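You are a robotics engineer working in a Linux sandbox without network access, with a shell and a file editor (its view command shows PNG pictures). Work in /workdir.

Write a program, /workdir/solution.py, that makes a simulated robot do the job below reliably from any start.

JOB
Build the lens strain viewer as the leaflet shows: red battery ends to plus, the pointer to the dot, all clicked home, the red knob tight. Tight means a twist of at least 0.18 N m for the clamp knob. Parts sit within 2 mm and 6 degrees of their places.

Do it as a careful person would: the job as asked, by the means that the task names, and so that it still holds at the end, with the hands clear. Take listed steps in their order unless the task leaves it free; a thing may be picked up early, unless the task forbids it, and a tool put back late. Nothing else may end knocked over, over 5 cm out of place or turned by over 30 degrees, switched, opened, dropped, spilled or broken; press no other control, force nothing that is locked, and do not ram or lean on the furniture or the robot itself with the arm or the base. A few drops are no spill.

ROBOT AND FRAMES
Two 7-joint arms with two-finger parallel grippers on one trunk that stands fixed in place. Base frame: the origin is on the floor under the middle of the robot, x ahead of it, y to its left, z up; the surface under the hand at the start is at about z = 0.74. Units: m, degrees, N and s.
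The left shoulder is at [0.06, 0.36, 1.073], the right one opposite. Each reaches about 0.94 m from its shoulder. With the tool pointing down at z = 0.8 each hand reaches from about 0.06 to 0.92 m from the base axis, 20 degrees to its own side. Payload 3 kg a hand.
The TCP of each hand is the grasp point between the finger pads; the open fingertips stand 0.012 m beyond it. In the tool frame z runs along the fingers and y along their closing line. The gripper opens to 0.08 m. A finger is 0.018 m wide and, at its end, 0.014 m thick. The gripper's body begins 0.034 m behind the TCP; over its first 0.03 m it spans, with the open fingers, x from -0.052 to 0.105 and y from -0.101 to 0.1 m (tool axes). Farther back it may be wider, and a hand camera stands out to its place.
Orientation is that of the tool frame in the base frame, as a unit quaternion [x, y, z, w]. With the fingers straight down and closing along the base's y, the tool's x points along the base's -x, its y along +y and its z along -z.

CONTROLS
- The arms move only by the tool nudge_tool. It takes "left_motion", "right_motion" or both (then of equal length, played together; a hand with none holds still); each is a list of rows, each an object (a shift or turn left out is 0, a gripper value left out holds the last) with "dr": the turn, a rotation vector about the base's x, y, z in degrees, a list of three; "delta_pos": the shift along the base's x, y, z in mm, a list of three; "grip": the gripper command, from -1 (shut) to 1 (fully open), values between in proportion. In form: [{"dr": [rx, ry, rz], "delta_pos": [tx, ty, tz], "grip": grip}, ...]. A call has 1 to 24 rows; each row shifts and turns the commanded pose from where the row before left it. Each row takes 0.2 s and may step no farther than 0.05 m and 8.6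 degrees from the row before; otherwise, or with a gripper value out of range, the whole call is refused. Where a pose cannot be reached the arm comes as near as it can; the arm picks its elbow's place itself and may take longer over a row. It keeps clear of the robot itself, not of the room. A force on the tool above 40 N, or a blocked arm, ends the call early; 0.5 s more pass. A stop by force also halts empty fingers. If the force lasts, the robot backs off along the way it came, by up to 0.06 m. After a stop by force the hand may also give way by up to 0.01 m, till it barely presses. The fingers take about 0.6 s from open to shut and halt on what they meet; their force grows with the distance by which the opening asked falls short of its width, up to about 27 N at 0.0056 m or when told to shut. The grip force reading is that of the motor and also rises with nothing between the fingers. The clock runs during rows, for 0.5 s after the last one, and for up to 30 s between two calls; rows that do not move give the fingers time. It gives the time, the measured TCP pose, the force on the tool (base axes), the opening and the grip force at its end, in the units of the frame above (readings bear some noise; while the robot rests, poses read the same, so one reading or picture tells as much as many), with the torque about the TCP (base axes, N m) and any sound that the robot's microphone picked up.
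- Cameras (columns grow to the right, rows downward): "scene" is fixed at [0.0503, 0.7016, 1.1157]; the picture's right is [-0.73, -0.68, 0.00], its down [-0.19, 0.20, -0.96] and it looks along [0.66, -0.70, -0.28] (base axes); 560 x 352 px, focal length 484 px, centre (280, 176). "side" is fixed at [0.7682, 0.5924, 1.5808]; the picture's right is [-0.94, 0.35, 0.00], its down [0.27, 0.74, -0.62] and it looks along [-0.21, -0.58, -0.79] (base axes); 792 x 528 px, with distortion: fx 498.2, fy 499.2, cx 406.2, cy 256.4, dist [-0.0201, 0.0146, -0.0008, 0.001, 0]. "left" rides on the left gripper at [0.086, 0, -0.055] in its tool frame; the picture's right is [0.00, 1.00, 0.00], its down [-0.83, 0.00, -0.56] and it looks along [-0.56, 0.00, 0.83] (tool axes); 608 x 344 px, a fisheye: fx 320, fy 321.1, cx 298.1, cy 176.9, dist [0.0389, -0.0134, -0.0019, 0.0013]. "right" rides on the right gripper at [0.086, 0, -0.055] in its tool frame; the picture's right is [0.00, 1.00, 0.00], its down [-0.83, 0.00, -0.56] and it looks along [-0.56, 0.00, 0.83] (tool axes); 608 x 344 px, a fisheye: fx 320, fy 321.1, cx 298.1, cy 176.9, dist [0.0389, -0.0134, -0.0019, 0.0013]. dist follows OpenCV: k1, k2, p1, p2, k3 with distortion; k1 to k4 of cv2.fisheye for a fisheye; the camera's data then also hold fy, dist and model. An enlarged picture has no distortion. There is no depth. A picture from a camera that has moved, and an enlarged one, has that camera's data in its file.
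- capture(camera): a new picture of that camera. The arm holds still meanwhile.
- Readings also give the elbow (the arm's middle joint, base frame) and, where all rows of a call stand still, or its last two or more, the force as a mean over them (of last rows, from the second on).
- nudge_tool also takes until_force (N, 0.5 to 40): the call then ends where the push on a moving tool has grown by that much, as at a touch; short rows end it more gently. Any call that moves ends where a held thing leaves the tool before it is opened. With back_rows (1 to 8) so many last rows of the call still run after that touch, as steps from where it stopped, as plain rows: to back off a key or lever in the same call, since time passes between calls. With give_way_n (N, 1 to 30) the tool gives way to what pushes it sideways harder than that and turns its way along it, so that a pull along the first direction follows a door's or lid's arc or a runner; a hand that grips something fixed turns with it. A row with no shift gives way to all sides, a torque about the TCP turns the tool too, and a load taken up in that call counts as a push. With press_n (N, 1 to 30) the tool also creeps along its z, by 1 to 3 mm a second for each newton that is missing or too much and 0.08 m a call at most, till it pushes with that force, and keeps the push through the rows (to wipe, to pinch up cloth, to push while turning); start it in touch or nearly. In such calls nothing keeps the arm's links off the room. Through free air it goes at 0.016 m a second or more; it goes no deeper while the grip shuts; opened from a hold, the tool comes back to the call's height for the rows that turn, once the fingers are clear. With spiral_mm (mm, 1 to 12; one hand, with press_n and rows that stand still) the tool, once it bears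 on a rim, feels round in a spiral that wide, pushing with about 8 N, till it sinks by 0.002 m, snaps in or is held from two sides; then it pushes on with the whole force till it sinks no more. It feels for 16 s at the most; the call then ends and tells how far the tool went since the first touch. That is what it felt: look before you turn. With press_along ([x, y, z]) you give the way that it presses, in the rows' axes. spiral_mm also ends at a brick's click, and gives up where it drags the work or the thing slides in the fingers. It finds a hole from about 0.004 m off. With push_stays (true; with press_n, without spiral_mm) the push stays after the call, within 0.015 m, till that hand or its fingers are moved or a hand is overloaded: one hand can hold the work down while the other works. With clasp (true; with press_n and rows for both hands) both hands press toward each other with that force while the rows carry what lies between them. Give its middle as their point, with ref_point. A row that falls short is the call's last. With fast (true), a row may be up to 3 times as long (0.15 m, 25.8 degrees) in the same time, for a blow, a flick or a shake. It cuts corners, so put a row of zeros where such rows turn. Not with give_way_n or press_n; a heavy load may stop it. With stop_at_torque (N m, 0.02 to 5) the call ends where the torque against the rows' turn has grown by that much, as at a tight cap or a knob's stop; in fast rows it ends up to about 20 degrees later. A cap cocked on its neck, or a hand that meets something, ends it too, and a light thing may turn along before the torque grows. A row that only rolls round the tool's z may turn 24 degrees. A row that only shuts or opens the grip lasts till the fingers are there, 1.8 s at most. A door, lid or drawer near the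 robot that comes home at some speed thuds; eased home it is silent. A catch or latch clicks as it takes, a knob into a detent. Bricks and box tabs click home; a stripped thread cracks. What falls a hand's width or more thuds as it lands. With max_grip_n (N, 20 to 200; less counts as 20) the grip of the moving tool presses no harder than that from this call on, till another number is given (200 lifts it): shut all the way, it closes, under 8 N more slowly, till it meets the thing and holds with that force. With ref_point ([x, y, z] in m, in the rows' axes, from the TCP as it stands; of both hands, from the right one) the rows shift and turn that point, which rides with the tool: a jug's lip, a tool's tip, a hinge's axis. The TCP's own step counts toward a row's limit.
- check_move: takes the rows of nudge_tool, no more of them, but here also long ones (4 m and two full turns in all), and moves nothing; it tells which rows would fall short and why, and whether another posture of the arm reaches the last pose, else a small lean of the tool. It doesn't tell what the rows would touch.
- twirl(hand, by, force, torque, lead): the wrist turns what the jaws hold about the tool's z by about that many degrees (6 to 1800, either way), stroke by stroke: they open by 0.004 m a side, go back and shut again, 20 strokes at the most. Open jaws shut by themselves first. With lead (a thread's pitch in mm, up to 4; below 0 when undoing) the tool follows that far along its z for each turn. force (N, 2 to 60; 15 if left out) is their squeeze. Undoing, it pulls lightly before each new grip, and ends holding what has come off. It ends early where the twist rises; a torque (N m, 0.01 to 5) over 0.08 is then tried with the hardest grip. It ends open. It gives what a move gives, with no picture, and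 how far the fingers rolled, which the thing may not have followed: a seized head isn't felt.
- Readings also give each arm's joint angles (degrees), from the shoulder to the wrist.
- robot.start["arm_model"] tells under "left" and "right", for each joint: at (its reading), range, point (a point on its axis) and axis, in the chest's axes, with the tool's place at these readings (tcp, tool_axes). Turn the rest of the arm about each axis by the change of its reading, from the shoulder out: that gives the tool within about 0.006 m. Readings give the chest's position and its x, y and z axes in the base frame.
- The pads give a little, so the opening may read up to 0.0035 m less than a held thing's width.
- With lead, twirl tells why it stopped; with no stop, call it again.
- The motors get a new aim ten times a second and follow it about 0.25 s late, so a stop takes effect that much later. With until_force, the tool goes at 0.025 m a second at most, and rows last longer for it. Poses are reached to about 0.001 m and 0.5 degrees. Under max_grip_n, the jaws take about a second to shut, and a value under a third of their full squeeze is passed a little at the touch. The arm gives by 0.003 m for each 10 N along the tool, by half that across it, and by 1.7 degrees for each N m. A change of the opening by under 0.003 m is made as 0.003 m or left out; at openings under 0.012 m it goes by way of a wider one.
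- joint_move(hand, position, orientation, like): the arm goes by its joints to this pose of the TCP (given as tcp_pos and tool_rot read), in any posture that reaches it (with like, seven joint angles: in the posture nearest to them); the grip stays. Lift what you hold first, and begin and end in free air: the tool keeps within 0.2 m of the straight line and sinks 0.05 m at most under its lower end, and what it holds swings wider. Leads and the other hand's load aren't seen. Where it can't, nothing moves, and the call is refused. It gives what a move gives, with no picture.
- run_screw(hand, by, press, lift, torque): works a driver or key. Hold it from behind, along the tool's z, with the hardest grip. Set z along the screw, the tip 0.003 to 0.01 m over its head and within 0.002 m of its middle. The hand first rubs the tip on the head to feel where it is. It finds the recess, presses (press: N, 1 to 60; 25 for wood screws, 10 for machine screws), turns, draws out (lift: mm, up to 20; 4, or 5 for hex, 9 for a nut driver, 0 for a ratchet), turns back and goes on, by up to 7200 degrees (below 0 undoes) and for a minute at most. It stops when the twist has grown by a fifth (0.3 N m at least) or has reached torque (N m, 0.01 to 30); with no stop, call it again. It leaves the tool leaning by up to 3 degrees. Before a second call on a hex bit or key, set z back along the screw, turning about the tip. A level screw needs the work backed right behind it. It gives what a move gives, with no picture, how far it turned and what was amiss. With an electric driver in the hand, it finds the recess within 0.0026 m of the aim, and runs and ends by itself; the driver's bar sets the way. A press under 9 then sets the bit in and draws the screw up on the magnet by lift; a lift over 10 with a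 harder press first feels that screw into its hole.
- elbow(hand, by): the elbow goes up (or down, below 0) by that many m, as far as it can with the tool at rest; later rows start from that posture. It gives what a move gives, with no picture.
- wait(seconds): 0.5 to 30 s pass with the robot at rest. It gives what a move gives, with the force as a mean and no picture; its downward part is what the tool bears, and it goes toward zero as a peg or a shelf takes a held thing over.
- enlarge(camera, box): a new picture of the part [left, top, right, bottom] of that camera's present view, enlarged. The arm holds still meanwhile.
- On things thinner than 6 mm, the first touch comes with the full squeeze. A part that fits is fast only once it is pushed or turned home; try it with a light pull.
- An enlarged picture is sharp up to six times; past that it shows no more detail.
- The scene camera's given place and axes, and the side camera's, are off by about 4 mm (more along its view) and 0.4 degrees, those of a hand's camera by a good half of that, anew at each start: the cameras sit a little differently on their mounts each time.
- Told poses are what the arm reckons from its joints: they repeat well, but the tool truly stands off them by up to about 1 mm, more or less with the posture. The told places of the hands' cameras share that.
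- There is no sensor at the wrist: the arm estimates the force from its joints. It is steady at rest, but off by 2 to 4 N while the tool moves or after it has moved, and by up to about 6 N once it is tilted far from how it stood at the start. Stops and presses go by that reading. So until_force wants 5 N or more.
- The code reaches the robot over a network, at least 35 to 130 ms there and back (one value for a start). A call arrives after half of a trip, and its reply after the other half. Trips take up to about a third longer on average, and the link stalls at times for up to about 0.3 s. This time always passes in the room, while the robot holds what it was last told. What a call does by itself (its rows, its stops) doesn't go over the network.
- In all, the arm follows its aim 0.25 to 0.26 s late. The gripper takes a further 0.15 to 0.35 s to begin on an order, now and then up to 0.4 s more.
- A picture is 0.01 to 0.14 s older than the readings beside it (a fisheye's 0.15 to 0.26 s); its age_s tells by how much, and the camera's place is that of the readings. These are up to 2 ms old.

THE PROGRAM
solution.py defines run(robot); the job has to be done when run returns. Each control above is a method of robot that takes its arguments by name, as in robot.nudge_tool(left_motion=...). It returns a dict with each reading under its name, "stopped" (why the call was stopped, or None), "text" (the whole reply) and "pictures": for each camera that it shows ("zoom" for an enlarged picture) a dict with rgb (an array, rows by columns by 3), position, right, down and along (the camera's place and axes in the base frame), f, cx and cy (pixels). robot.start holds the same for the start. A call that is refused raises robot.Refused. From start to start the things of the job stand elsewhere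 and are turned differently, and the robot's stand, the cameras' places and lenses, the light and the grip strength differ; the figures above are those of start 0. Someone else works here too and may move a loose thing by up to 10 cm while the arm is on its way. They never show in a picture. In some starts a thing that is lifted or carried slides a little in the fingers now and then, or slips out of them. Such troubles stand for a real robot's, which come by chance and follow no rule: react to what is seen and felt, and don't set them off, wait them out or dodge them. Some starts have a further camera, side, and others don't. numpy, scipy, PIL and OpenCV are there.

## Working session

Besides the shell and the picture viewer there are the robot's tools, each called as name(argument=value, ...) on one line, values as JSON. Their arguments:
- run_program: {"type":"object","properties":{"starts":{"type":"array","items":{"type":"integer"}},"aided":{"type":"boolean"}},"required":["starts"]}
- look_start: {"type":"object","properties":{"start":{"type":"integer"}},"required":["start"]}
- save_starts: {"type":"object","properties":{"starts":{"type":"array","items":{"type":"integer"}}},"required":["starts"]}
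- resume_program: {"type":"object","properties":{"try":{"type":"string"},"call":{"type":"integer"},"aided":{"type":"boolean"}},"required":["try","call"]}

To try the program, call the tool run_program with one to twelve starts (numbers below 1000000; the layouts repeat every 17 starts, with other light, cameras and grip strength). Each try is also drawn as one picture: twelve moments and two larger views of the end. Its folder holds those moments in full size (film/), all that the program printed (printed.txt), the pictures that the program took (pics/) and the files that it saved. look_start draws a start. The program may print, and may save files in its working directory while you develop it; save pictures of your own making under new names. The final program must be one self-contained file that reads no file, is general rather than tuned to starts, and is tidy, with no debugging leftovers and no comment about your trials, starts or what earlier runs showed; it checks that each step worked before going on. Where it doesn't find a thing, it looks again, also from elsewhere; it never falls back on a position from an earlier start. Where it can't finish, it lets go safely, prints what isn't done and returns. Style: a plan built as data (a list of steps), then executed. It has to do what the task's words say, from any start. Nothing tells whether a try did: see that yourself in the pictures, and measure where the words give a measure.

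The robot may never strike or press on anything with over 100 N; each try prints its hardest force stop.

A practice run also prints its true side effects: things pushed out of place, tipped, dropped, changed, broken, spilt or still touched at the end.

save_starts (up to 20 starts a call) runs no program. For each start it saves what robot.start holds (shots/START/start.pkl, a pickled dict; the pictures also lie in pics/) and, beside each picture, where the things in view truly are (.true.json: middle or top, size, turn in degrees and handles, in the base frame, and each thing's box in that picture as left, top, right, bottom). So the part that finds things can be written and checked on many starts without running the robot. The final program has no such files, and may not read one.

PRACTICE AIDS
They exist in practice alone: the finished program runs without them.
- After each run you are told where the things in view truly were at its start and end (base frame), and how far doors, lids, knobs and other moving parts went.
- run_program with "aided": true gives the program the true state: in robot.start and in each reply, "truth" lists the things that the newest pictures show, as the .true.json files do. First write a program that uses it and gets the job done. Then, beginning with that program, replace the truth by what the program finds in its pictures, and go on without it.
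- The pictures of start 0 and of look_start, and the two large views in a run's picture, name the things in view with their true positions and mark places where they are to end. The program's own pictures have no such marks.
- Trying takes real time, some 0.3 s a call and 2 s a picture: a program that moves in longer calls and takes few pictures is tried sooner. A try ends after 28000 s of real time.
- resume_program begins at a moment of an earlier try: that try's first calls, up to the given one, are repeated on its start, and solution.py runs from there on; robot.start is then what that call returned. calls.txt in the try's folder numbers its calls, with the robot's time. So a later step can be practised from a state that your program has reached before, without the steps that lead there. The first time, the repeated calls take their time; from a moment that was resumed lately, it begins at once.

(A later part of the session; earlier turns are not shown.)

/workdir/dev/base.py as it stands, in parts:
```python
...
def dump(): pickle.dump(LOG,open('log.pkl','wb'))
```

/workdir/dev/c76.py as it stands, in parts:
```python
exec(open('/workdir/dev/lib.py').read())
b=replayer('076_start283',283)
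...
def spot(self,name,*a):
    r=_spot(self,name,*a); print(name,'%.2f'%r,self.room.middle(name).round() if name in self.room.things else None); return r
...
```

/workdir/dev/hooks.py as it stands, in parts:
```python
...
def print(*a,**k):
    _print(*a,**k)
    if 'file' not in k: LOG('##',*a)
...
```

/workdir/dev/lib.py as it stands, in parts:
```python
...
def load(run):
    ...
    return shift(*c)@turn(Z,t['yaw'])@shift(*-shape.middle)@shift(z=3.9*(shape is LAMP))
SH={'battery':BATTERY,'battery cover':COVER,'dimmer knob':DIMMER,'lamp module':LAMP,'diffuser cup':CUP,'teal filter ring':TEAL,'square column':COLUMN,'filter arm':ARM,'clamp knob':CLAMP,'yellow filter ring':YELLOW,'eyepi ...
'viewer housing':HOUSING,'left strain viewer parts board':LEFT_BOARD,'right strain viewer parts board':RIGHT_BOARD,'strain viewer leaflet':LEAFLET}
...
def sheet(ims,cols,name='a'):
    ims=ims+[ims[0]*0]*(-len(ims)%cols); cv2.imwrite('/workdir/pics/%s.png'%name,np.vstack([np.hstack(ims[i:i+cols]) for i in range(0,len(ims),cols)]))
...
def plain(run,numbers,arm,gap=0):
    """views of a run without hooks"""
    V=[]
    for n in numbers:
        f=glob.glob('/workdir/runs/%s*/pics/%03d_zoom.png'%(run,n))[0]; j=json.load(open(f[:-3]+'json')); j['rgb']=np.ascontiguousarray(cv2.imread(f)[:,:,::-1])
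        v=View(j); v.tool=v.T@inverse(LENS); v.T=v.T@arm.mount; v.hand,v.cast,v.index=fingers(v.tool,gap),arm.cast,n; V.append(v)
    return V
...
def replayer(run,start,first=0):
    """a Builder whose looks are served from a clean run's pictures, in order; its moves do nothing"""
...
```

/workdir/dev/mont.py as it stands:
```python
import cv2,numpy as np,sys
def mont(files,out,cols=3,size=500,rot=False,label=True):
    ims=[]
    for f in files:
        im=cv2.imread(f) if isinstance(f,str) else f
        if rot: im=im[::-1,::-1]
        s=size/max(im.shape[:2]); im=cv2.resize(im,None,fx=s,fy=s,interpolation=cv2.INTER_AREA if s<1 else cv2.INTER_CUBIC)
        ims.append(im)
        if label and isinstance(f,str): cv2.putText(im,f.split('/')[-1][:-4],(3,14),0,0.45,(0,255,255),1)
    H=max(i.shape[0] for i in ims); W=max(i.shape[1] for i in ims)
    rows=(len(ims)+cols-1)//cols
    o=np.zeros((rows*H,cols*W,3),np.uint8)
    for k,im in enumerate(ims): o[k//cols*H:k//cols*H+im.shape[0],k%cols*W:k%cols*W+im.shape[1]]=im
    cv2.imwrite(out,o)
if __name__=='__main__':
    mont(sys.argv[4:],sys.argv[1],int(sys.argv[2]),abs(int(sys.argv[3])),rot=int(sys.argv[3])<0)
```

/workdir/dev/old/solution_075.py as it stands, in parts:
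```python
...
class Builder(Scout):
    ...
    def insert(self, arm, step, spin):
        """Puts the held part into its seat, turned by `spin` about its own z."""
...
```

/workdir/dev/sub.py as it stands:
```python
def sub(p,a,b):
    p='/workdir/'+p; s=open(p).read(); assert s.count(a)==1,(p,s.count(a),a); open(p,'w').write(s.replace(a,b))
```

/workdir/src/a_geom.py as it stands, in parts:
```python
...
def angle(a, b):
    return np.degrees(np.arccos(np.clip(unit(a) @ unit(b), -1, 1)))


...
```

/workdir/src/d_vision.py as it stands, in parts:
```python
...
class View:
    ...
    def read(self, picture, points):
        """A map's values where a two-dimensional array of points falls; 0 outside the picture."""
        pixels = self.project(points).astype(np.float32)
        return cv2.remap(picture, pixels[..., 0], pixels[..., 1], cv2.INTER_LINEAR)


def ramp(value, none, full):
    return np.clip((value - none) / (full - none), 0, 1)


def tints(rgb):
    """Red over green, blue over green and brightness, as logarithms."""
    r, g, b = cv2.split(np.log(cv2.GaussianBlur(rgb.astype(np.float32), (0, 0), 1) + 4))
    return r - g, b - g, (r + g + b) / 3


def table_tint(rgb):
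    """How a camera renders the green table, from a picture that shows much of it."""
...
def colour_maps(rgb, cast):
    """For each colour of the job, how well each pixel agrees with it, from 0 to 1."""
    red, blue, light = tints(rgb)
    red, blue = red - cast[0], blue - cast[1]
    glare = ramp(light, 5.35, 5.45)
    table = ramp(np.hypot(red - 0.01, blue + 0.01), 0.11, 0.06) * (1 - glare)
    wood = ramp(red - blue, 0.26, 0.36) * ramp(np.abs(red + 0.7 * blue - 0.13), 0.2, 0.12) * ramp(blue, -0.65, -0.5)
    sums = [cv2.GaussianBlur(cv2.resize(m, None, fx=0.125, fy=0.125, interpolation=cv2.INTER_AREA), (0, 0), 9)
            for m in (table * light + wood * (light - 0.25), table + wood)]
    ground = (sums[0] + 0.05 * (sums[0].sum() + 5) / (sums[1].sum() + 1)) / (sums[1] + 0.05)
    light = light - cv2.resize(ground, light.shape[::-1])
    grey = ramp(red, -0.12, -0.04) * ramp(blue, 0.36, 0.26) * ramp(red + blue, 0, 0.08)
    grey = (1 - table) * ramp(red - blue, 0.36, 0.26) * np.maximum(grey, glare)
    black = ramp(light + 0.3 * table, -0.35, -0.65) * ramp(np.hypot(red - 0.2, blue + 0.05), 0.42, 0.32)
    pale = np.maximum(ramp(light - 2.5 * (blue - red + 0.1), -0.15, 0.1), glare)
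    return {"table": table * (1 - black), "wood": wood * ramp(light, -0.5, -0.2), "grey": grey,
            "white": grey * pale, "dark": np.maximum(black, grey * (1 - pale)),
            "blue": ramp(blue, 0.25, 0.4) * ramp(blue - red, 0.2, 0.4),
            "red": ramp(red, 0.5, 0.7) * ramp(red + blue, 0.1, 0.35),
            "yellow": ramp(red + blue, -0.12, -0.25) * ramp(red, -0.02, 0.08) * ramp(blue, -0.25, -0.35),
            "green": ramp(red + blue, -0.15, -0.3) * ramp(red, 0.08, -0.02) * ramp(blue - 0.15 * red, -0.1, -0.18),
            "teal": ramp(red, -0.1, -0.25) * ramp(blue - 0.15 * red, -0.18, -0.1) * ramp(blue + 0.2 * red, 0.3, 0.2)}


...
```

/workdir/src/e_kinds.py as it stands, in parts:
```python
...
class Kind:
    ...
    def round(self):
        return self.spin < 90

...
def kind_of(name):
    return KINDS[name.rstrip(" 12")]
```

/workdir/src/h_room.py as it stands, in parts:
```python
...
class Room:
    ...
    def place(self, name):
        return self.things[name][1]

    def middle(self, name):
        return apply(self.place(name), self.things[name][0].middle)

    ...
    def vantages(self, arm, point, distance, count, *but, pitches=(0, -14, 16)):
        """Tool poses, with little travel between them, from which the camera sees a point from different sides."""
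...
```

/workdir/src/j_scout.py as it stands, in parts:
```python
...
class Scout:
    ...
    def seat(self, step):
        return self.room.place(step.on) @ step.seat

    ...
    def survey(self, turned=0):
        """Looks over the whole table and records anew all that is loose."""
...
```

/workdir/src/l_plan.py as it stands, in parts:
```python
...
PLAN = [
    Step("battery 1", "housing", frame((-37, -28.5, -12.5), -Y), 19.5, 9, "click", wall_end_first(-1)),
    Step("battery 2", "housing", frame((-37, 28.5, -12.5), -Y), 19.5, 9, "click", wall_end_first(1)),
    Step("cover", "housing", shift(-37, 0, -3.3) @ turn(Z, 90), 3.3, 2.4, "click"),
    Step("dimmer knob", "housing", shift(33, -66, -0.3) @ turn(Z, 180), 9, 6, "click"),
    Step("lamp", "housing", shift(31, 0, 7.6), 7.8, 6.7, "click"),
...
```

View /workdir/pics/a.png

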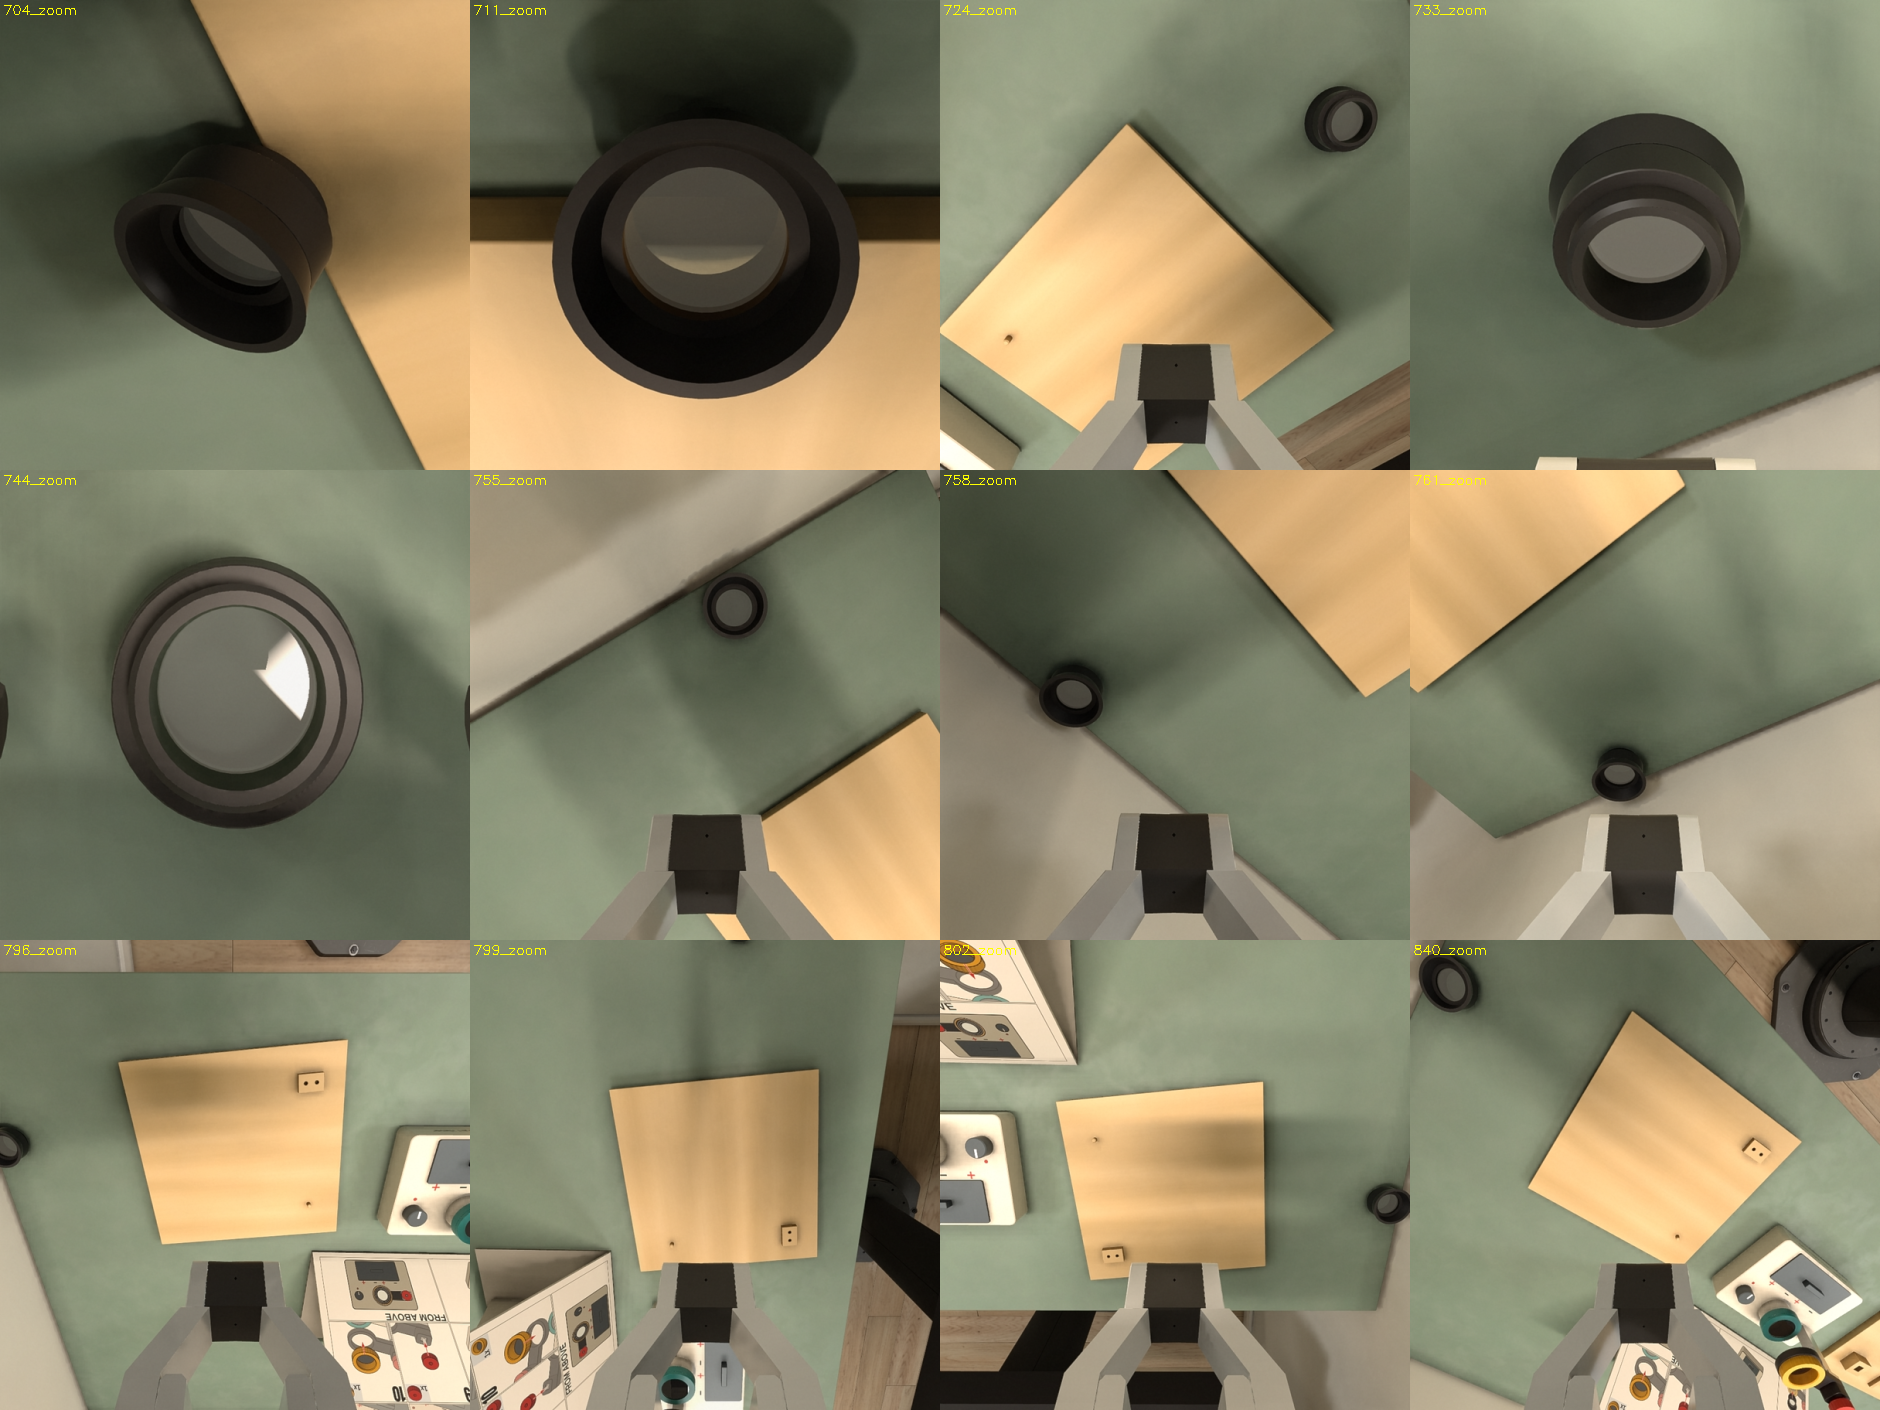

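```bash
cd /workdir; cat src/i_grip.py
```

```text
# ---------------------------------------------------------------- choosing a grip

# The tool in the part's frame, the opening on the part and on the way to it, and where the part is to go.
Hold = namedtuple("Hold", "grip width opening goal price")
LEANS = {lean: turn(Y, 180 + lean) for lean in range(-180, 180, 6)}


def way_in(tool):
    """The direction, as near to straight down as can be, in which the open fingers pass a part."""
    return unit(-Z + tool[:3, 1] * tool[2, 1])


def awkward(arm, tool):
    """A small price for turning the hand away from the middle of its range."""
    return abs(wrap(heading(tool[:3, 1]) - 90 + 45 * arm.out)) / 30


def true_grips(kind, T):
    """Gives (price, grasp, lean, grip) for the grips across a part's axis at which the fingers point down."""
    level = turn(Z, heading(T[2, :2]) if kind.round and np.hypot(*T[2, :2]) > 0.06 else 0)
    for spin, (lean, leaning) in product(np.arange(0, 360, kind.spin), LEANS.items()):
        axes = level @ turn(Z, spin) @ leaning
        tool = T @ axes
        if tool[2, 2] < -0.55 and abs(tool[2, 1]) < 0.45:
            price = 0.2 * angle(tool[:3, 2], -Z) + 40 * abs(tool[2, 1])
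            for grasp, (back, more) in product(kind.grasps, ((0, 0), (1.5, 7), (3, 18))):
                grip = pose(apply(level, grasp.point) - (grasp.depth + back) * axes[:3, 2], axes[:3, :3])
                yield price + grasp.price + more, grasp, lean, grip


def rough_grips(shape, T, pitches):
    """Gives (price, width, grip) for grips from any side, where the fingers meet a part on nearly opposite points."""
    points, length = apply(T, shape.points), np.ptp(shape.points[:, 0])
    places = apply(T, shape.middle + np.outer((0, -0.36, 0.36) if length > 80 else [0], length * X))
    for place, yaw, pitch, aside, depth in product(places, range(0, 360, 8), pitches, (0, 3, -3, 6, -6), (5, 8)):
        tool = upright(place, yaw, pitch) @ shift(aside, 0, -depth)
        between = apply(inverse(tool), points)
        between = between[(np.abs(between[:, 0]) < 9) & (np.abs(between[:, 2] - 3) < 9)]
        if len(between) > 20 and np.ptp(between[:, 1]) < 72:
            low, high = between[:, 1].min(), between[:, 1].max()
            left, right = (between[np.abs(between[:, 1] - end) < 0.7] for end in (low, high))
            price = angle(right.mean(0) - left.mean(0), Y) + 40 / min(len(left), len(right))
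            yield price + 0.3 * abs(pitch) + 3 * abs(aside) + 2 * (depth - 5), high - low, \
                inverse(T) @ tool @ shift(y=(low + high) / 2)


def opening_for(room, arm, name, grip, width, margin):
    """The widest handy opening with which the hand can come to a grip, and a price for the lack of space; or None."""
    shape, T = room.things[name]
    tool = T @ grip
    if room.hand_space(tool, width, name) < margin or shape.distance(apply(grip, PALM.points)).min() < 2:
        return None
    way = [shift(*-back * way_in(tool)) @ tool for back in (0, 3, 14, 26, 40)]
    for play, price in ((9, 0), (6, 5), (4, 12), (2.5, 25)):
        opening = min(80, width + 2 * play)
        if all(room.hand_space(each, opening, name) > margin
               and shape.distance(apply(inverse(T) @ each, finger_points(opening))).min() > 1 for each in way):
            reached = all(room.posture(arm, each) is not None for each in (way[0], way[-1])) \
                and room.open_above(way[-1], opening, name)
            return (opening, price + 6 * max(0, 3.5 - room.hand_space(way[1], opening, name))) if reached else None
    return None


def choose_hold(errand, margin):
    """The cheapest hold with which an errand can be done, or None. Tool poses that were tried before cost more."""
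    room, arm, name = errand.room, errand.arm, errand.name

    def extra(grip):
        tool = room.place(name) @ grip
        return awkward(arm, tool) + 30 * sum(d < 12 and a < 14 for d, a in (apart(tool, other) for other in room.tried))

    options = [(price + extra(grip), width, grip) for price, width, grip in errand.grips() if price < np.inf]
    best = Hold(None, None, None, None, np.inf)
    for price, width, grip in sorted(options, key=lambda option: option[0]):
        if price >= best.price:
            break
        way = opening_for(room, arm, name, grip, width, margin)
        if way:
            opening, tight = way
            more, goal = errand.goal(grip, width, margin, best.price - price - tight)
            if goal is not None:
                best = Hold(grip, width, opening, goal, price + tight + more)
    return best if best.price < np.inf else None


class Errand:
    """What an arm is to do with a part. It puts a price on each grasp, and on each pose at which the part may end."""
    margin = 1.0

    def __init__(self, room, arm, name):
        self.room, self.arm, self.name, self.kind = room, arm, name, kind_of(name)
        self.known = {}

    def grips(self):
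        """Gives (price, width, grip) for each grip that may serve."""
        for price, grasp, lean, grip in true_grips(self.kind, self.room.place(self.name)):
            yield price + self.price(grasp, lean), grasp.width, grip

    def fits(self, tool, width, margin):
        """Whether the arm can come down to this pose and let go there."""
        key = (tool.round(1) + 0.0).tobytes(), margin
            self.known[key] = self.room.hand_space(tool, width + 5, self.name) > min(margin, self.margin) \
                and all(self.room.posture(self.arm, shift(z=up) @ tool) is not None for up in (0, 70)) \
                and self.room.open_above(tool, width + 5, self.name)

    def goal(self, grip, width, margin, budget=np.inf):
        """The price and the pose of the cheapest end that the hand can reach with this grip."""
        for price, T in sorted(self.goals(grip), key=lambda goal: goal[0]) if budget > 0 else ():
            if price < budget and self.fits(T @ grip, width, margin) and self.leads_on(T):
                return price, T
        return np.inf, None

    def leads_on(self, T):
        return True


class Building(Errand):
    """The errand of taking a part to its seat, with the tool leaning by so much at most."""
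    margin = 0.3

    def __init__(self, room, arm, name, seat, lean):
        super().__init__(room, arm, name)
        self.seat, self.lean = seat, lean

    def price(self, grasp, lean):
        tilt = angle(self.seat[:3, 2], Z)
        lean = min(abs(wrap(lean - tilt)), abs(wrap(lean + tilt)))
        return 0.8 * lean if grasp.price < 20 and lean < self.lean + 1 else np.inf

    def goals(self, grip):
        seat = self.seat if self.kind.period else self.seat @ turn(Z, -heading(grip[:3, 1]))
        for a in np.arange(0, 360, self.kind.period or 15):
            tool = seat @ turn(Z, a) @ grip
            if abs(tool[2, 1]) < 0.02 and tool[2, 2] < -0.5:
                yield awkward(self.arm, tool), seat @ turn(Z, a)


class Moving(Errand):
    """The errand of setting a part down on a free spot near a point, so that it can be taken better from there."""

    def __init__(self, room, arm, name, near):
        super().__init__(room, arm, name)
        self.spots = free_spots(room, arm, name, near)

    def pitches(self, lean):
        """Gives (price, pitch) for the tool at which the part comes down on, or nearly on, a side that it rests on."""
        return [(70 * rank + 2 * abs(off), pitch)
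                for rank, tilt in enumerate(self.kind.rests) for off in range(-18, 19, 6)
                for pitch in {wrap(lean + tilt + off), wrap(lean - tilt + off)} if -55 < pitch < 43]

    def price(self, grasp, lean):
        return min(self.pitches(lean), default=[np.inf])[0]

    def leads_on(self, T):
        """Whether the hand could go on from this pose: stand the part up, or take a long one either way round."""
        middle, lying = apply(T, self.kind.shape.middle), T[2, 2] < 0.5
        if lying and not self.kind.rests[0]:
            tools = [upright(middle + 6 * Z, heading(T[:3, 2]), 48)]
        elif lying or not self.kind.round:
            tools = [upright(middle + 12 * Z, heading(T[:3, 2 if lying else 0]) + a) for a in (0, 180)]
        else:
            tools = []
        return all(self.room.hand_space(tool, 60, self.name) > 1 and self.room.open_above(tool, 60, self.name)
                   and all(self.room.posture(self.arm, shift(z=up) @ tool) is not None for up in (0, 40))
                   for tool in tools)

    def attitudes(self, grip):
        """Gives (further price, attitude) for the tool as it sets the part down, at whatever heading."""
        lean = round(heading((-grip[2, 2], grip[2, 0])))
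        return [(price - self.price(None, lean), turn(Y, 180 + pitch)) for price, pitch in self.pitches(lean)]

    def goals(self, grip):
        for (price, attitude), yaw in product(self.attitudes(grip), range(0, 360, 45)):
            T = turn(Z, yaw) @ attitude @ inverse(grip)
            low = np.r_[apply(T, self.kind.shape.middle)[:2], apply(T, self.kind.shape.points)[:, 2].min()]
            for rank, spot in enumerate(self.spots):
                goal = shift(*spot - low) @ T
                again = sum(close_to(goal, before, 40, 25) for before in self.room.lain)
                yield price + 3 * rank + 20 * again + awkward(self.arm, T @ grip), goal


class Freeing(Moving):
    """The errand of taking a hemmed-in part with whatever grip there is space for, and setting it down as it lay."""

    def __init__(self, room, arm, name, near):
        super().__init__(room, arm, name, near)
        fresh = [spot for spot in self.spots if all(np.linalg.norm(spot - tool[:3, 3]) > 50 for tool in room.tried)]
        self.spots = fresh or self.spots

    def grips(self):
        return rough_grips(self.kind.shape, self.room.place(self.name), (0, 20, -20, 40))

    def attitudes(self, grip):
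        tool = self.room.place(self.name) @ grip if self.name in self.room.things else self.arm.tool
        return [(0, turn(Y, 180 + heading((-tool[2, 2], tool[2, 0]))))]

    def leads_on(self, T):
        return True


class Tipping(Moving):
    """The errand of turning a flat part that fell on its back or side so far over that it settles the right way up."""
    ATTITUDES = np.array([turn(Y, 180 + pitch) @ turn(X, roll) for pitch in range(-72, 73, 6) for roll in (0, -30, 30)])
    UPS = ATTITUDES[:, 2, :3].T
    HAND_LOWS = (np.r_[PALM.points, finger_points(45)] @ UPS).min(0)

    def prices(self, grip):
        """Prices each attitude by the part's tilt: endless where it might fall back or the hand would touch first."""
        lows = (apply(inverse(grip), self.kind.shape.points) @ self.UPS).min(0)
        tilts = np.degrees(np.arccos(np.clip(grip[2, :3] @ self.UPS, -1, 1)))
        return np.where((lows < self.HAND_LOWS - 6) & (tilts < 78), np.maximum(0.2 * tilts, 2 * tilts - 112), np.inf)

    def grips(self):
        for price, width, grip in rough_grips(self.kind.shape, self.room.place(self.name), (0, -20, 25, 38, 48)):
            yield price + self.prices(grip).min(), width, grip

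    def attitudes(self, grip):
        prices = self.prices(grip)
        return [(prices[k] - prices.min(), self.ATTITUDES[k]) for k in np.argsort(prices)[:3]]

    def leads_on(self, T):
        return True


def free_spots(room, arm, name, near):
    """Flat spots for a part near a point, with space round them, and away from tall things that cramp the hand."""
    shape = kind_of(name).shape
    spots = grid(*(np.arange(a, b, 20.0) for a, b in zip(room.area.min(0), room.area.max(0))), [TABLE_HEIGHT])
    reach = np.linalg.norm(spots[:, :2] - arm.chain.points[0, :2], axis=1)
    spots = spots[(reach > 400) & (reach < 680)]
    space = np.array([cv2.pointPolygonTest(room.area, (float(x), float(y)), True) - 20 for x, y, _ in spots])
    for board, place in (body for body in room.bodies() if body[0] in (LEFT_BOARD, RIGHT_BOARD)):
        inside = 125 - np.abs(apply(inverse(place), spots)[:, :2]).max(1)
        spots[inside > 0, 2] = place[2, 3]
        space = np.minimum(space, np.abs(inside) + 15)
    points = np.concatenate([apply(place, other.points) for other, place in room.bodies(name)])
    low, tall = (KDTree(np.r_[points[points[:, 2] > TABLE_HEIGHT + height, :2], [(0, 0)]]).query(spots[:, :2])[0]
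                 for height in (13, 55))
    space = np.minimum(space, low) - shape.reach
    headroom = np.min([tall + 50, spots[:, 1] - room.area[:, 1].min(), room.area[:, 1].max() - spots[:, 1]], 0)
    worth = np.minimum(space, 50) + 0.4 * np.minimum(headroom, 190) - 0.06 * np.linalg.norm(spots - near, axis=1)
    chosen = []
    for k in np.argsort(-worth):
        if space[k] > 10 and len(chosen) < 5 and all(np.linalg.norm(spots[k] - c) > 70 for c in chosen):
            chosen.append(spots[k])
    return chosen
```

```bash
cd /workdir; for d in runs/04[0489]_* runs/05[3789]_* runs/06[0-4]_* runs/07[56]_*; do s=$(grep -E "left the tool|slipped|did not come up|does not show well in" $d/printed.txt | sed -E 's/: .*in row.*left the tool.*/(row)/; s/: .*left the tool.*/(jm)/; s/: .*slipped.*/(feel)/; s/: .*did not come up.*/(up)/; s/: .*does not show well.*/(show)/' | tr '\n' ','); [ -n "$s" ] && echo -n "${d##*start} $s | "; done; echo; for r in 285 286 287; do python - <<EOF
L=[l.split() for l in open('runs/076_start$r/calls.txt')]
k=max(i for i,l in enumerate(L) if l[3]=='twirl'); print($r,' '.join((l[0] if l[3]=='enlarge' else '')+l[3][0] for l in L[k:k+150]))
EOF
done
cat > dev/c76b.py <<'EOF'
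exec(open('/workdir/dev/lib.py').read())
b=replayer('076_start286',286); b.survey(); room=b.room
print('area y',room.area[:,1].min(),room.area[:,1].max())
for step in PLAN[:11]: room.things[step.part]=(kind_of(step.part).shape,b.seat(step)); room.built.append(step.part)
del room.things['eyepiece']
arm=b.arms[1]; V=plain('076_start286',(755,758,761),arm,0)
print(b.spot('eyepiece',V,[20,47,74]),room.middle('eyepiece'),angle(room.place('eyepiece')[:3,2],Z))
pickle.dump((dict((n,T) for n,(s,T) in room.things.items()),room.area,room.built,[(a.mount,a.cast) for a in b.arms]),open('dev/s286.pkl','wb'))
k=kind_of('eyepiece')
for a in b.arms: print(a.side,len(room.vantages(a,room.middle('eyepiece'),150+1.2*k.shape.reach,4,'eyepiece')))
EOF
python dev/c76b.py
```

```text
201 filter arm(jm), | 214 battery 2(jm), | 216 battery 2(jm), | 222 column(feel), | 224 battery 2(row), | 229 cover(row),cover(jm), | 231 battery 1(jm),battery 1(feel),battery 2(jm), | 235 dimmer knob(row), | 238 battery 1(jm), | 240 eyepiece(jm), | 249 eyepiece(jm), | 252 yellow ring(jm), | 253 filter arm(row), | 260 eyepiece(jm), | 260 battery 1(row),cover(feel),filter arm(jm), | 269 dimmer knob(jm),yellow ring(up), | 277 cover(show), | 280 cover(row),yellow ring(jm), | 285 eyepiece(jm), | 286 eyepiece(jm),eyepiece(jm), | 287 eyepiece(jm), | 
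285 t n 473e j n 476e j n 479e j n 482e j n 485e n j n 489e n n n n n n n n n n j n 502e n n 505e 506e n n n n n n n n n n 517e j n n 521e n j n n 526e n n j n n 532e n n n n n n n n n n j n n j n 548e j n n 552e n j n n 557e j n 560e j n 563e n j n j j n n 571e n n n n n n n n n n j j n n 586e n n n n n n j j n j n 598e j n 601e j n 604e j n 607e j n 610e j n 613e j n 616e n j n 620e
286 t n 593e j n 596e j n 599e j n 602e j n 605e n j n 609e n n n n n n n n j n 620e n n 623e 624e n n n n n n n n 633e n n 636e 637e n n n n n n n n n n n 649e j n 652e j n 655e n j n 659e n n n n n n n j n n j n 672e j n 675e j n 678e j n 681e j n 684e n n j j n n 691e n n n n n j n n j n 702e j n 705e j n 708e j n j n 713e j n 716e j n 719e j n 722e j n 725e j n 728e j n j n 733e j n 736e j n 739e j
287 t n 493e j n 496e j n 499e j n 502e j n 505e n j n 509e n n n n n j n 517e n n 520e 521e n n n 525e n n 528e 529e n n n n n n n n n 539e j n 542e j n 545e n j n 549e n n n n n n n n n j n n j n 564e j n 567e j n 570e j j n 574e j n 577e n j n n 582e n n n n n j j n n 592e n n n n n n j n 601e j n 604e j n 607e j n 610e j n 613e j n 616e j n 619e n j n 623e n n n n n n n n n n j n 636e n n 639e 640e
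area y -642.13727 550.2685
1.7657741904258728 [ 531.55 -613.05  753.87] 0.2535268199565938
left 0
right 0
```

save_starts(starts=[1000,1001,1002,1003,1004,1005,1006,1007,1008,1009,1010,1011,1012,1013,1014,1015,1016,1017,1018,1019])

```text
shots/1000: start.pkl, pics/000_scene.true.json, pics/000_right.true.json, pics/000_left.true.json, pics/000_side.true.json
shots/1001: start.pkl, pics/000_scene.true.json, pics/000_right.true.json, pics/000_left.true.json, pics/000_side.true.json
shots/1002: start.pkl, pics/000_scene.true.json, pics/000_right.true.json, pics/000_left.true.json, pics/000_side.true.json
shots/1003: start.pkl, pics/000_scene.true.json, pics/000_right.true.json, pics/000_left.true.json, pics/000_side.true.json
shots/1004: start.pkl, pics/000_scene.true.json, pics/000_right.true.json, pics/000_left.true.json, pics/000_side.true.json
shots/1005: start.pkl, pics/000_scene.true.json, pics/000_right.true.json, pics/000_left.true.json, pics/000_side.true.json
shots/1006: start.pkl, pics/000_scene.true.json, pics/000_right.true.json, pics/000_left.true.json, pics/000_side.true.json
shots/1007: start.pkl, pics/000_scene.true.json, pics/000_right.true.json, pics/000_left.true.json, pics/000_side.true.json
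shots/1008: start.pkl, pics/000_scene.true.json, pics/000_right.true.json, pics/000_left.true.json, pics/000_side.true.json
shots/1009: start.pkl, pics/000_scene.true.json, pics/000_right.true.json, pics/000_left.true.json, pics/000_side.true.json
shots/1010: start.pkl, pics/000_scene.true.json, pics/000_right.true.json, pics/000_left.true.json, pics/000_side.true.json
shots/1011: start.pkl, pics/000_scene.true.json, pics/000_right.true.json, pics/000_left.true.json, pics/000_side.true.json
shots/1012: start.pkl, pics/000_scene.true.json, pics/000_right.true.json, pics/000_left.true.json, pics/000_side.true.json
shots/1013: start.pkl, pics/000_scene.true.json, pics/000_right.true.json, pics/000_left.true.json, pics/000_side.true.json
shots/1014: start.pkl, pics/000_scene.true.json, pics/000_right.true.json, pics/000_left.true.json, pics/000_side.true.json
shots/1015: start.pkl, pics/000_scene.true.json, pics/000_right.true.json, pics/000_left.true.json, pics/000_side.true.json
shots/1016: start.pkl, pics/000_scene.true.json, pics/000_right.true.json, pics/000_left.true.json, pics/000_side.true.json
shots/1017: start.pkl, pics/000_scene.true.json, pics/000_right.true.json, pics/000_left.true.json, pics/000_side.true.json
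shots/1018: start.pkl, pics/000_scene.true.json, pics/000_right.true.json, pics/000_left.true.json, pics/000_side.true.json
shots/1019: start.pkl, pics/000_scene.true.json, pics/000_right.true.json, pics/000_left.true.json, pics/000_side.true.json
```

save_starts(starts=[1020,1021,1022,1023,1024,1025,1026,1027,1028,1029,1030,1031,1032,1033,1034,1035,1036,1037,1038,1039])

```text
shots/1020: start.pkl, pics/000_scene.true.json, pics/000_right.true.json, pics/000_left.true.json, pics/000_side.true.json
shots/1021: start.pkl, pics/000_scene.true.json, pics/000_right.true.json, pics/000_left.true.json, pics/000_side.true.json
shots/1022: start.pkl, pics/000_scene.true.json, pics/000_right.true.json, pics/000_left.true.json, pics/000_side.true.json
shots/1023: start.pkl, pics/000_scene.true.json, pics/000_right.true.json, pics/000_left.true.json, pics/000_side.true.json
shots/1024: start.pkl, pics/000_scene.true.json, pics/000_right.true.json, pics/000_left.true.json, pics/000_side.true.json
shots/1025: start.pkl, pics/000_scene.true.json, pics/000_right.true.json, pics/000_left.true.json, pics/000_side.true.json
shots/1026: start.pkl, pics/000_scene.true.json, pics/000_right.true.json, pics/000_left.true.json, pics/000_side.true.json
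shots/1027: start.pkl, pics/000_scene.true.json, pics/000_right.true.json, pics/000_left.true.json, pics/000_side.true.json
shots/1028: start.pkl, pics/000_scene.true.json, pics/000_right.true.json, pics/000_left.true.json, pics/000_side.true.json
shots/1029: start.pkl, pics/000_scene.true.json, pics/000_right.true.json, pics/000_left.true.json, pics/000_side.true.json
shots/1030: start.pkl, pics/000_scene.true.json, pics/000_right.true.json, pics/000_left.true.json, pics/000_side.true.json
shots/1031: start.pkl, pics/000_scene.true.json, pics/000_right.true.json, pics/000_left.true.json, pics/000_side.true.json
shots/1032: start.pkl, pics/000_scene.true.json, pics/000_right.true.json, pics/000_left.true.json, pics/000_side.true.json
shots/1033: start.pkl, pics/000_scene.true.json, pics/000_right.true.json, pics/000_left.true.json, pics/000_side.true.json
shots/1034: start.pkl, pics/000_scene.true.json, pics/000_right.true.json, pics/000_left.true.json, pics/000_side.true.json
shots/1035: start.pkl, pics/000_scene.true.json, pics/000_right.true.json, pics/000_left.true.json, pics/000_side.true.json
shots/1036: start.pkl, pics/000_scene.true.json, pics/000_right.true.json, pics/000_left.true.json, pics/000_side.true.json
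shots/1037: start.pkl, pics/000_scene.true.json, pics/000_right.true.json, pics/000_left.true.json, pics/000_side.true.json
shots/1038: start.pkl, pics/000_scene.true.json, pics/000_right.true.json, pics/000_left.true.json, pics/000_side.true.json
shots/1039: start.pkl, pics/000_scene.true.json, pics/000_right.true.json, pics/000_left.true.json, pics/000_side.true.json
```

save_starts(starts=[1040,1041,1042,1043,1044,1045,1046,1047,1048,1049,1050,1051,1052,1053,1054,1055,1056,1057,1058,1059])

```text
shots/1040: start.pkl, pics/000_scene.true.json, pics/000_right.true.json, pics/000_left.true.json, pics/000_side.true.json
shots/1041: start.pkl, pics/000_scene.true.json, pics/000_right.true.json, pics/000_left.true.json, pics/000_side.true.json
shots/1042: start.pkl, pics/000_scene.true.json, pics/000_right.true.json, pics/000_left.true.json, pics/000_side.true.json
shots/1043: start.pkl, pics/000_scene.true.json, pics/000_right.true.json, pics/000_left.true.json, pics/000_side.true.json
shots/1044: start.pkl, pics/000_scene.true.json, pics/000_right.true.json, pics/000_left.true.json, pics/000_side.true.json
shots/1045: start.pkl, pics/000_scene.true.json, pics/000_right.true.json, pics/000_left.true.json, pics/000_side.true.json
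shots/1046: start.pkl, pics/000_scene.true.json, pics/000_right.true.json, pics/000_left.true.json, pics/000_side.true.json
shots/1047: start.pkl, pics/000_scene.true.json, pics/000_right.true.json, pics/000_left.true.json, pics/000_side.true.json
shots/1048: start.pkl, pics/000_scene.true.json, pics/000_right.true.json, pics/000_left.true.json, pics/000_side.true.json
shots/1049: start.pkl, pics/000_scene.true.json, pics/000_right.true.json, pics/000_left.true.json, pics/000_side.true.json
shots/1050: start.pkl, pics/000_scene.true.json, pics/000_right.true.json, pics/000_left.true.json, pics/000_side.true.json
shots/1051: start.pkl, pics/000_scene.true.json, pics/000_right.true.json, pics/000_left.true.json, pics/000_side.true.json
shots/1052: start.pkl, pics/000_scene.true.json, pics/000_right.true.json, pics/000_left.true.json, pics/000_side.true.json
shots/1053: start.pkl, pics/000_scene.true.json, pics/000_right.true.json, pics/000_left.true.json, pics/000_side.true.json
shots/1054: start.pkl, pics/000_scene.true.json, pics/000_right.true.json, pics/000_left.true.json, pics/000_side.true.json
shots/1055: start.pkl, pics/000_scene.true.json, pics/000_right.true.json, pics/000_left.true.json, pics/000_side.true.json
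shots/1056: start.pkl, pics/000_scene.true.json, pics/000_right.true.json, pics/000_left.true.json, pics/000_side.true.json
shots/1057: start.pkl, pics/000_scene.true.json, pics/000_right.true.json, pics/000_left.true.json, pics/000_side.true.json
shots/1058: start.pkl, pics/000_scene.true.json, pics/000_right.true.json, pics/000_left.true.json, pics/000_side.true.json
shots/1059: start.pkl, pics/000_scene.true.json, pics/000_right.true.json, pics/000_left.true.json, pics/000_side.true.json
```

save_starts(starts=[1060,1061,1062,1063,1064,1065,1066,1067,1068,1069,1070,1071,1072,1073,1074,1075,1076,1077,1078,1079])

```text
shots/1060: start.pkl, pics/000_scene.true.json, pics/000_right.true.json, pics/000_left.true.json, pics/000_side.true.json
shots/1061: start.pkl, pics/000_scene.true.json, pics/000_right.true.json, pics/000_left.true.json, pics/000_side.true.json
shots/1062: start.pkl, pics/000_scene.true.json, pics/000_right.true.json, pics/000_left.true.json, pics/000_side.true.json
shots/1063: start.pkl, pics/000_scene.true.json, pics/000_right.true.json, pics/000_left.true.json, pics/000_side.true.json
shots/1064: start.pkl, pics/000_scene.true.json, pics/000_right.true.json, pics/000_left.true.json, pics/000_side.true.json
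shots/1065: start.pkl, pics/000_scene.true.json, pics/000_right.true.json, pics/000_left.true.json, pics/000_side.true.json
shots/1066: start.pkl, pics/000_scene.true.json, pics/000_right.true.json, pics/000_left.true.json, pics/000_side.true.json
shots/1067: start.pkl, pics/000_scene.true.json, pics/000_right.true.json, pics/000_left.true.json, pics/000_side.true.json
shots/1068: start.pkl, pics/000_scene.true.json, pics/000_right.true.json, pics/000_left.true.json, pics/000_side.true.json
shots/1069: start.pkl, pics/000_scene.true.json, pics/000_right.true.json, pics/000_left.true.json, pics/000_side.true.json
shots/1070: start.pkl, pics/000_scene.true.json, pics/000_right.true.json, pics/000_left.true.json, pics/000_side.true.json
shots/1071: start.pkl, pics/000_scene.true.json, pics/000_right.true.json, pics/000_left.true.json, pics/000_side.true.json
shots/1072: start.pkl, pics/000_scene.true.json, pics/000_right.true.json, pics/000_left.true.json, pics/000_side.true.json
shots/1073: start.pkl, pics/000_scene.true.json, pics/000_right.true.json, pics/000_left.true.json, pics/000_side.true.json
shots/1074: start.pkl, pics/000_scene.true.json, pics/000_right.true.json, pics/000_left.true.json, pics/000_side.true.json
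shots/1075: start.pkl, pics/000_scene.true.json, pics/000_right.true.json, pics/000_left.true.json, pics/000_side.true.json
shots/1076: start.pkl, pics/000_scene.true.json, pics/000_right.true.json, pics/000_left.true.json, pics/000_side.true.json
shots/1077: start.pkl, pics/000_scene.true.json, pics/000_right.true.json, pics/000_left.true.json, pics/000_side.true.json
shots/1078: start.pkl, pics/000_scene.true.json, pics/000_right.true.json, pics/000_left.true.json, pics/000_side.true.json
shots/1079: start.pkl, pics/000_scene.true.json, pics/000_right.true.json, pics/000_left.true.json, pics/000_side.true.json
```

```bash
cd /workdir; cat > dev/ex.py <<'EOF'
exec(open('/workdir/dev/lib.py').read())
R=[]
for s in [283,286,273]+list(range(1000,1080)):
    st=pickle.load(open('/workdir/shots/%d/start.pkl'%s,'rb'))
    for side in('left','right'):
        rgb=st['pictures'][side]['rgb']; c=table_tint(rgb); r,b,l=tints(rgb)
        tab=np.hypot(r-c[0],b-c[1])<.06
        f=rgb.astype(int); clip=((f[...,0]>250)&(f[...,1]>240)&(f[...,2]<232)).mean()
        R.append((s,side[0],np.exp(np.median(l[tab])),100*clip,*c))
def top(k,sg,n=9): return ' '.join('%d%s:%.2f'%(r[0],r[1],r[k]) for r in sorted(R,key=lambda r:-sg*r[k])[:n])
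print('clip',top(3,1,14)); print('bright',top(2,1)); print('dark',top(2,-1))
for k,n in((4,'red'),(5,'blue')): print(n,top(k,1,4),'|',top(k,-1,4))
print([tuple(np.round(r[2:],2)) for r in R[:2]])
EOF
python dev/ex.py
```

```text
clip 283l:18.39 273l:17.20 1009l:17.07 1070r:15.34 1013l:13.66 1037l:13.63 1002l:13.54 1025l:11.97 1073r:11.38 1001r:10.55 1016r:8.32 1001l:7.82 1069l:7.28 1017l:6.57
bright 1070r:218.25 283l:207.63 1009l:191.06 1002l:188.73 273l:186.66 1001l:184.25 1073r:180.42 1073l:179.53 1001r:178.32
dark 1004r:97.00 1063r:101.30 1004l:103.00 1078r:103.54 1023r:106.64 1025r:107.58 1049r:107.61 1050r:107.87 1024r:108.20
red 1028l:0.02 1065l:-0.00 1061r:-0.01 1026r:-0.01 | 1078r:-0.19 1063l:-0.16 1048r:-0.16 1074r:-0.15
blue 1048r:-0.08 1074l:-0.08 1020l:-0.08 1074r:-0.09 | 1061r:-0.26 1028l:-0.24 1065l:-0.22 1027r:-0.21
[(np.float64(207.63), np.float64(18.39), np.float64(-0.07), np.float64(-0.13)), (np.float64(152.87), np.float64(1.21), np.float64(-0.07), np.float64(-0.12))]
```

```bash
cd /workdir; cp -r src dev/old/src_075; python - <<'EOF'
import sys; sys.path.insert(0,'dev')
from sub import sub
f='src/d_vision.py'
sub(f,'''    glare = ramp(light, 5.35, 5.45)
''','''    glare = ramp(cv2.GaussianBlur(rgb[..., 0].astype(np.float32), (0, 0), 1), 236, 248)
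    bleached = glare * ramp(np.hypot(red - 0.1, blue + 0.17), 0.16, 0.12)  # wood whose red and green are cut off
''')
sub(f,'''ramp(blue, -0.65, -0.5)
''','''ramp(blue, -0.65, -0.5)
    wood = np.maximum(wood, bleached)
''')
sub(f,'''    grey = (1 - table) * ramp(red - blue, 0.36, 0.26)''','''    grey = (1 - table) * (1 - bleached) * ramp(red - blue, 0.36, 0.26)''')
EOF
cat > dev/cm.py <<'EOF'
exec(open('/workdir/dev/lib.py').read())
old={}; exec(open('/workdir/dev/old/solution_075.py').read(),old)
COL=dict(table=(60,120,60),wood=(60,150,210),white=(255,255,255),dark=(110,60,110),blue=(255,0,0),red=(0,0,255),yellow=(0,255,255),green=(0,255,0),teal=(255,255,0))
def paint(m): return np.clip(sum(m[k][...,None]*np.array(c) for k,c in COL.items()),0,255).astype(np.uint8)
if __name__=='__main__':
    ims=[]
    for a in sys.argv[1:]:
        rgb=pickle.load(open('/workdir/shots/%s/start.pkl'%a[:-1],'rb'))['pictures'][{'l':'left','r':'right'}[a[-1]]]['rgb']; c=table_tint(rgb)
        ims+=[x[20:260,60:540] for x in (np.ascontiguousarray(rgb[:,:,::-1]),paint(old['colour_maps'](rgb,c)),paint(colour_maps(rgb,c)))]
    sheet(ims,3)
EOF
python dev/cm.py 283l 1070r 1009l 1061r 1078r
```

```text
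(no output)
```

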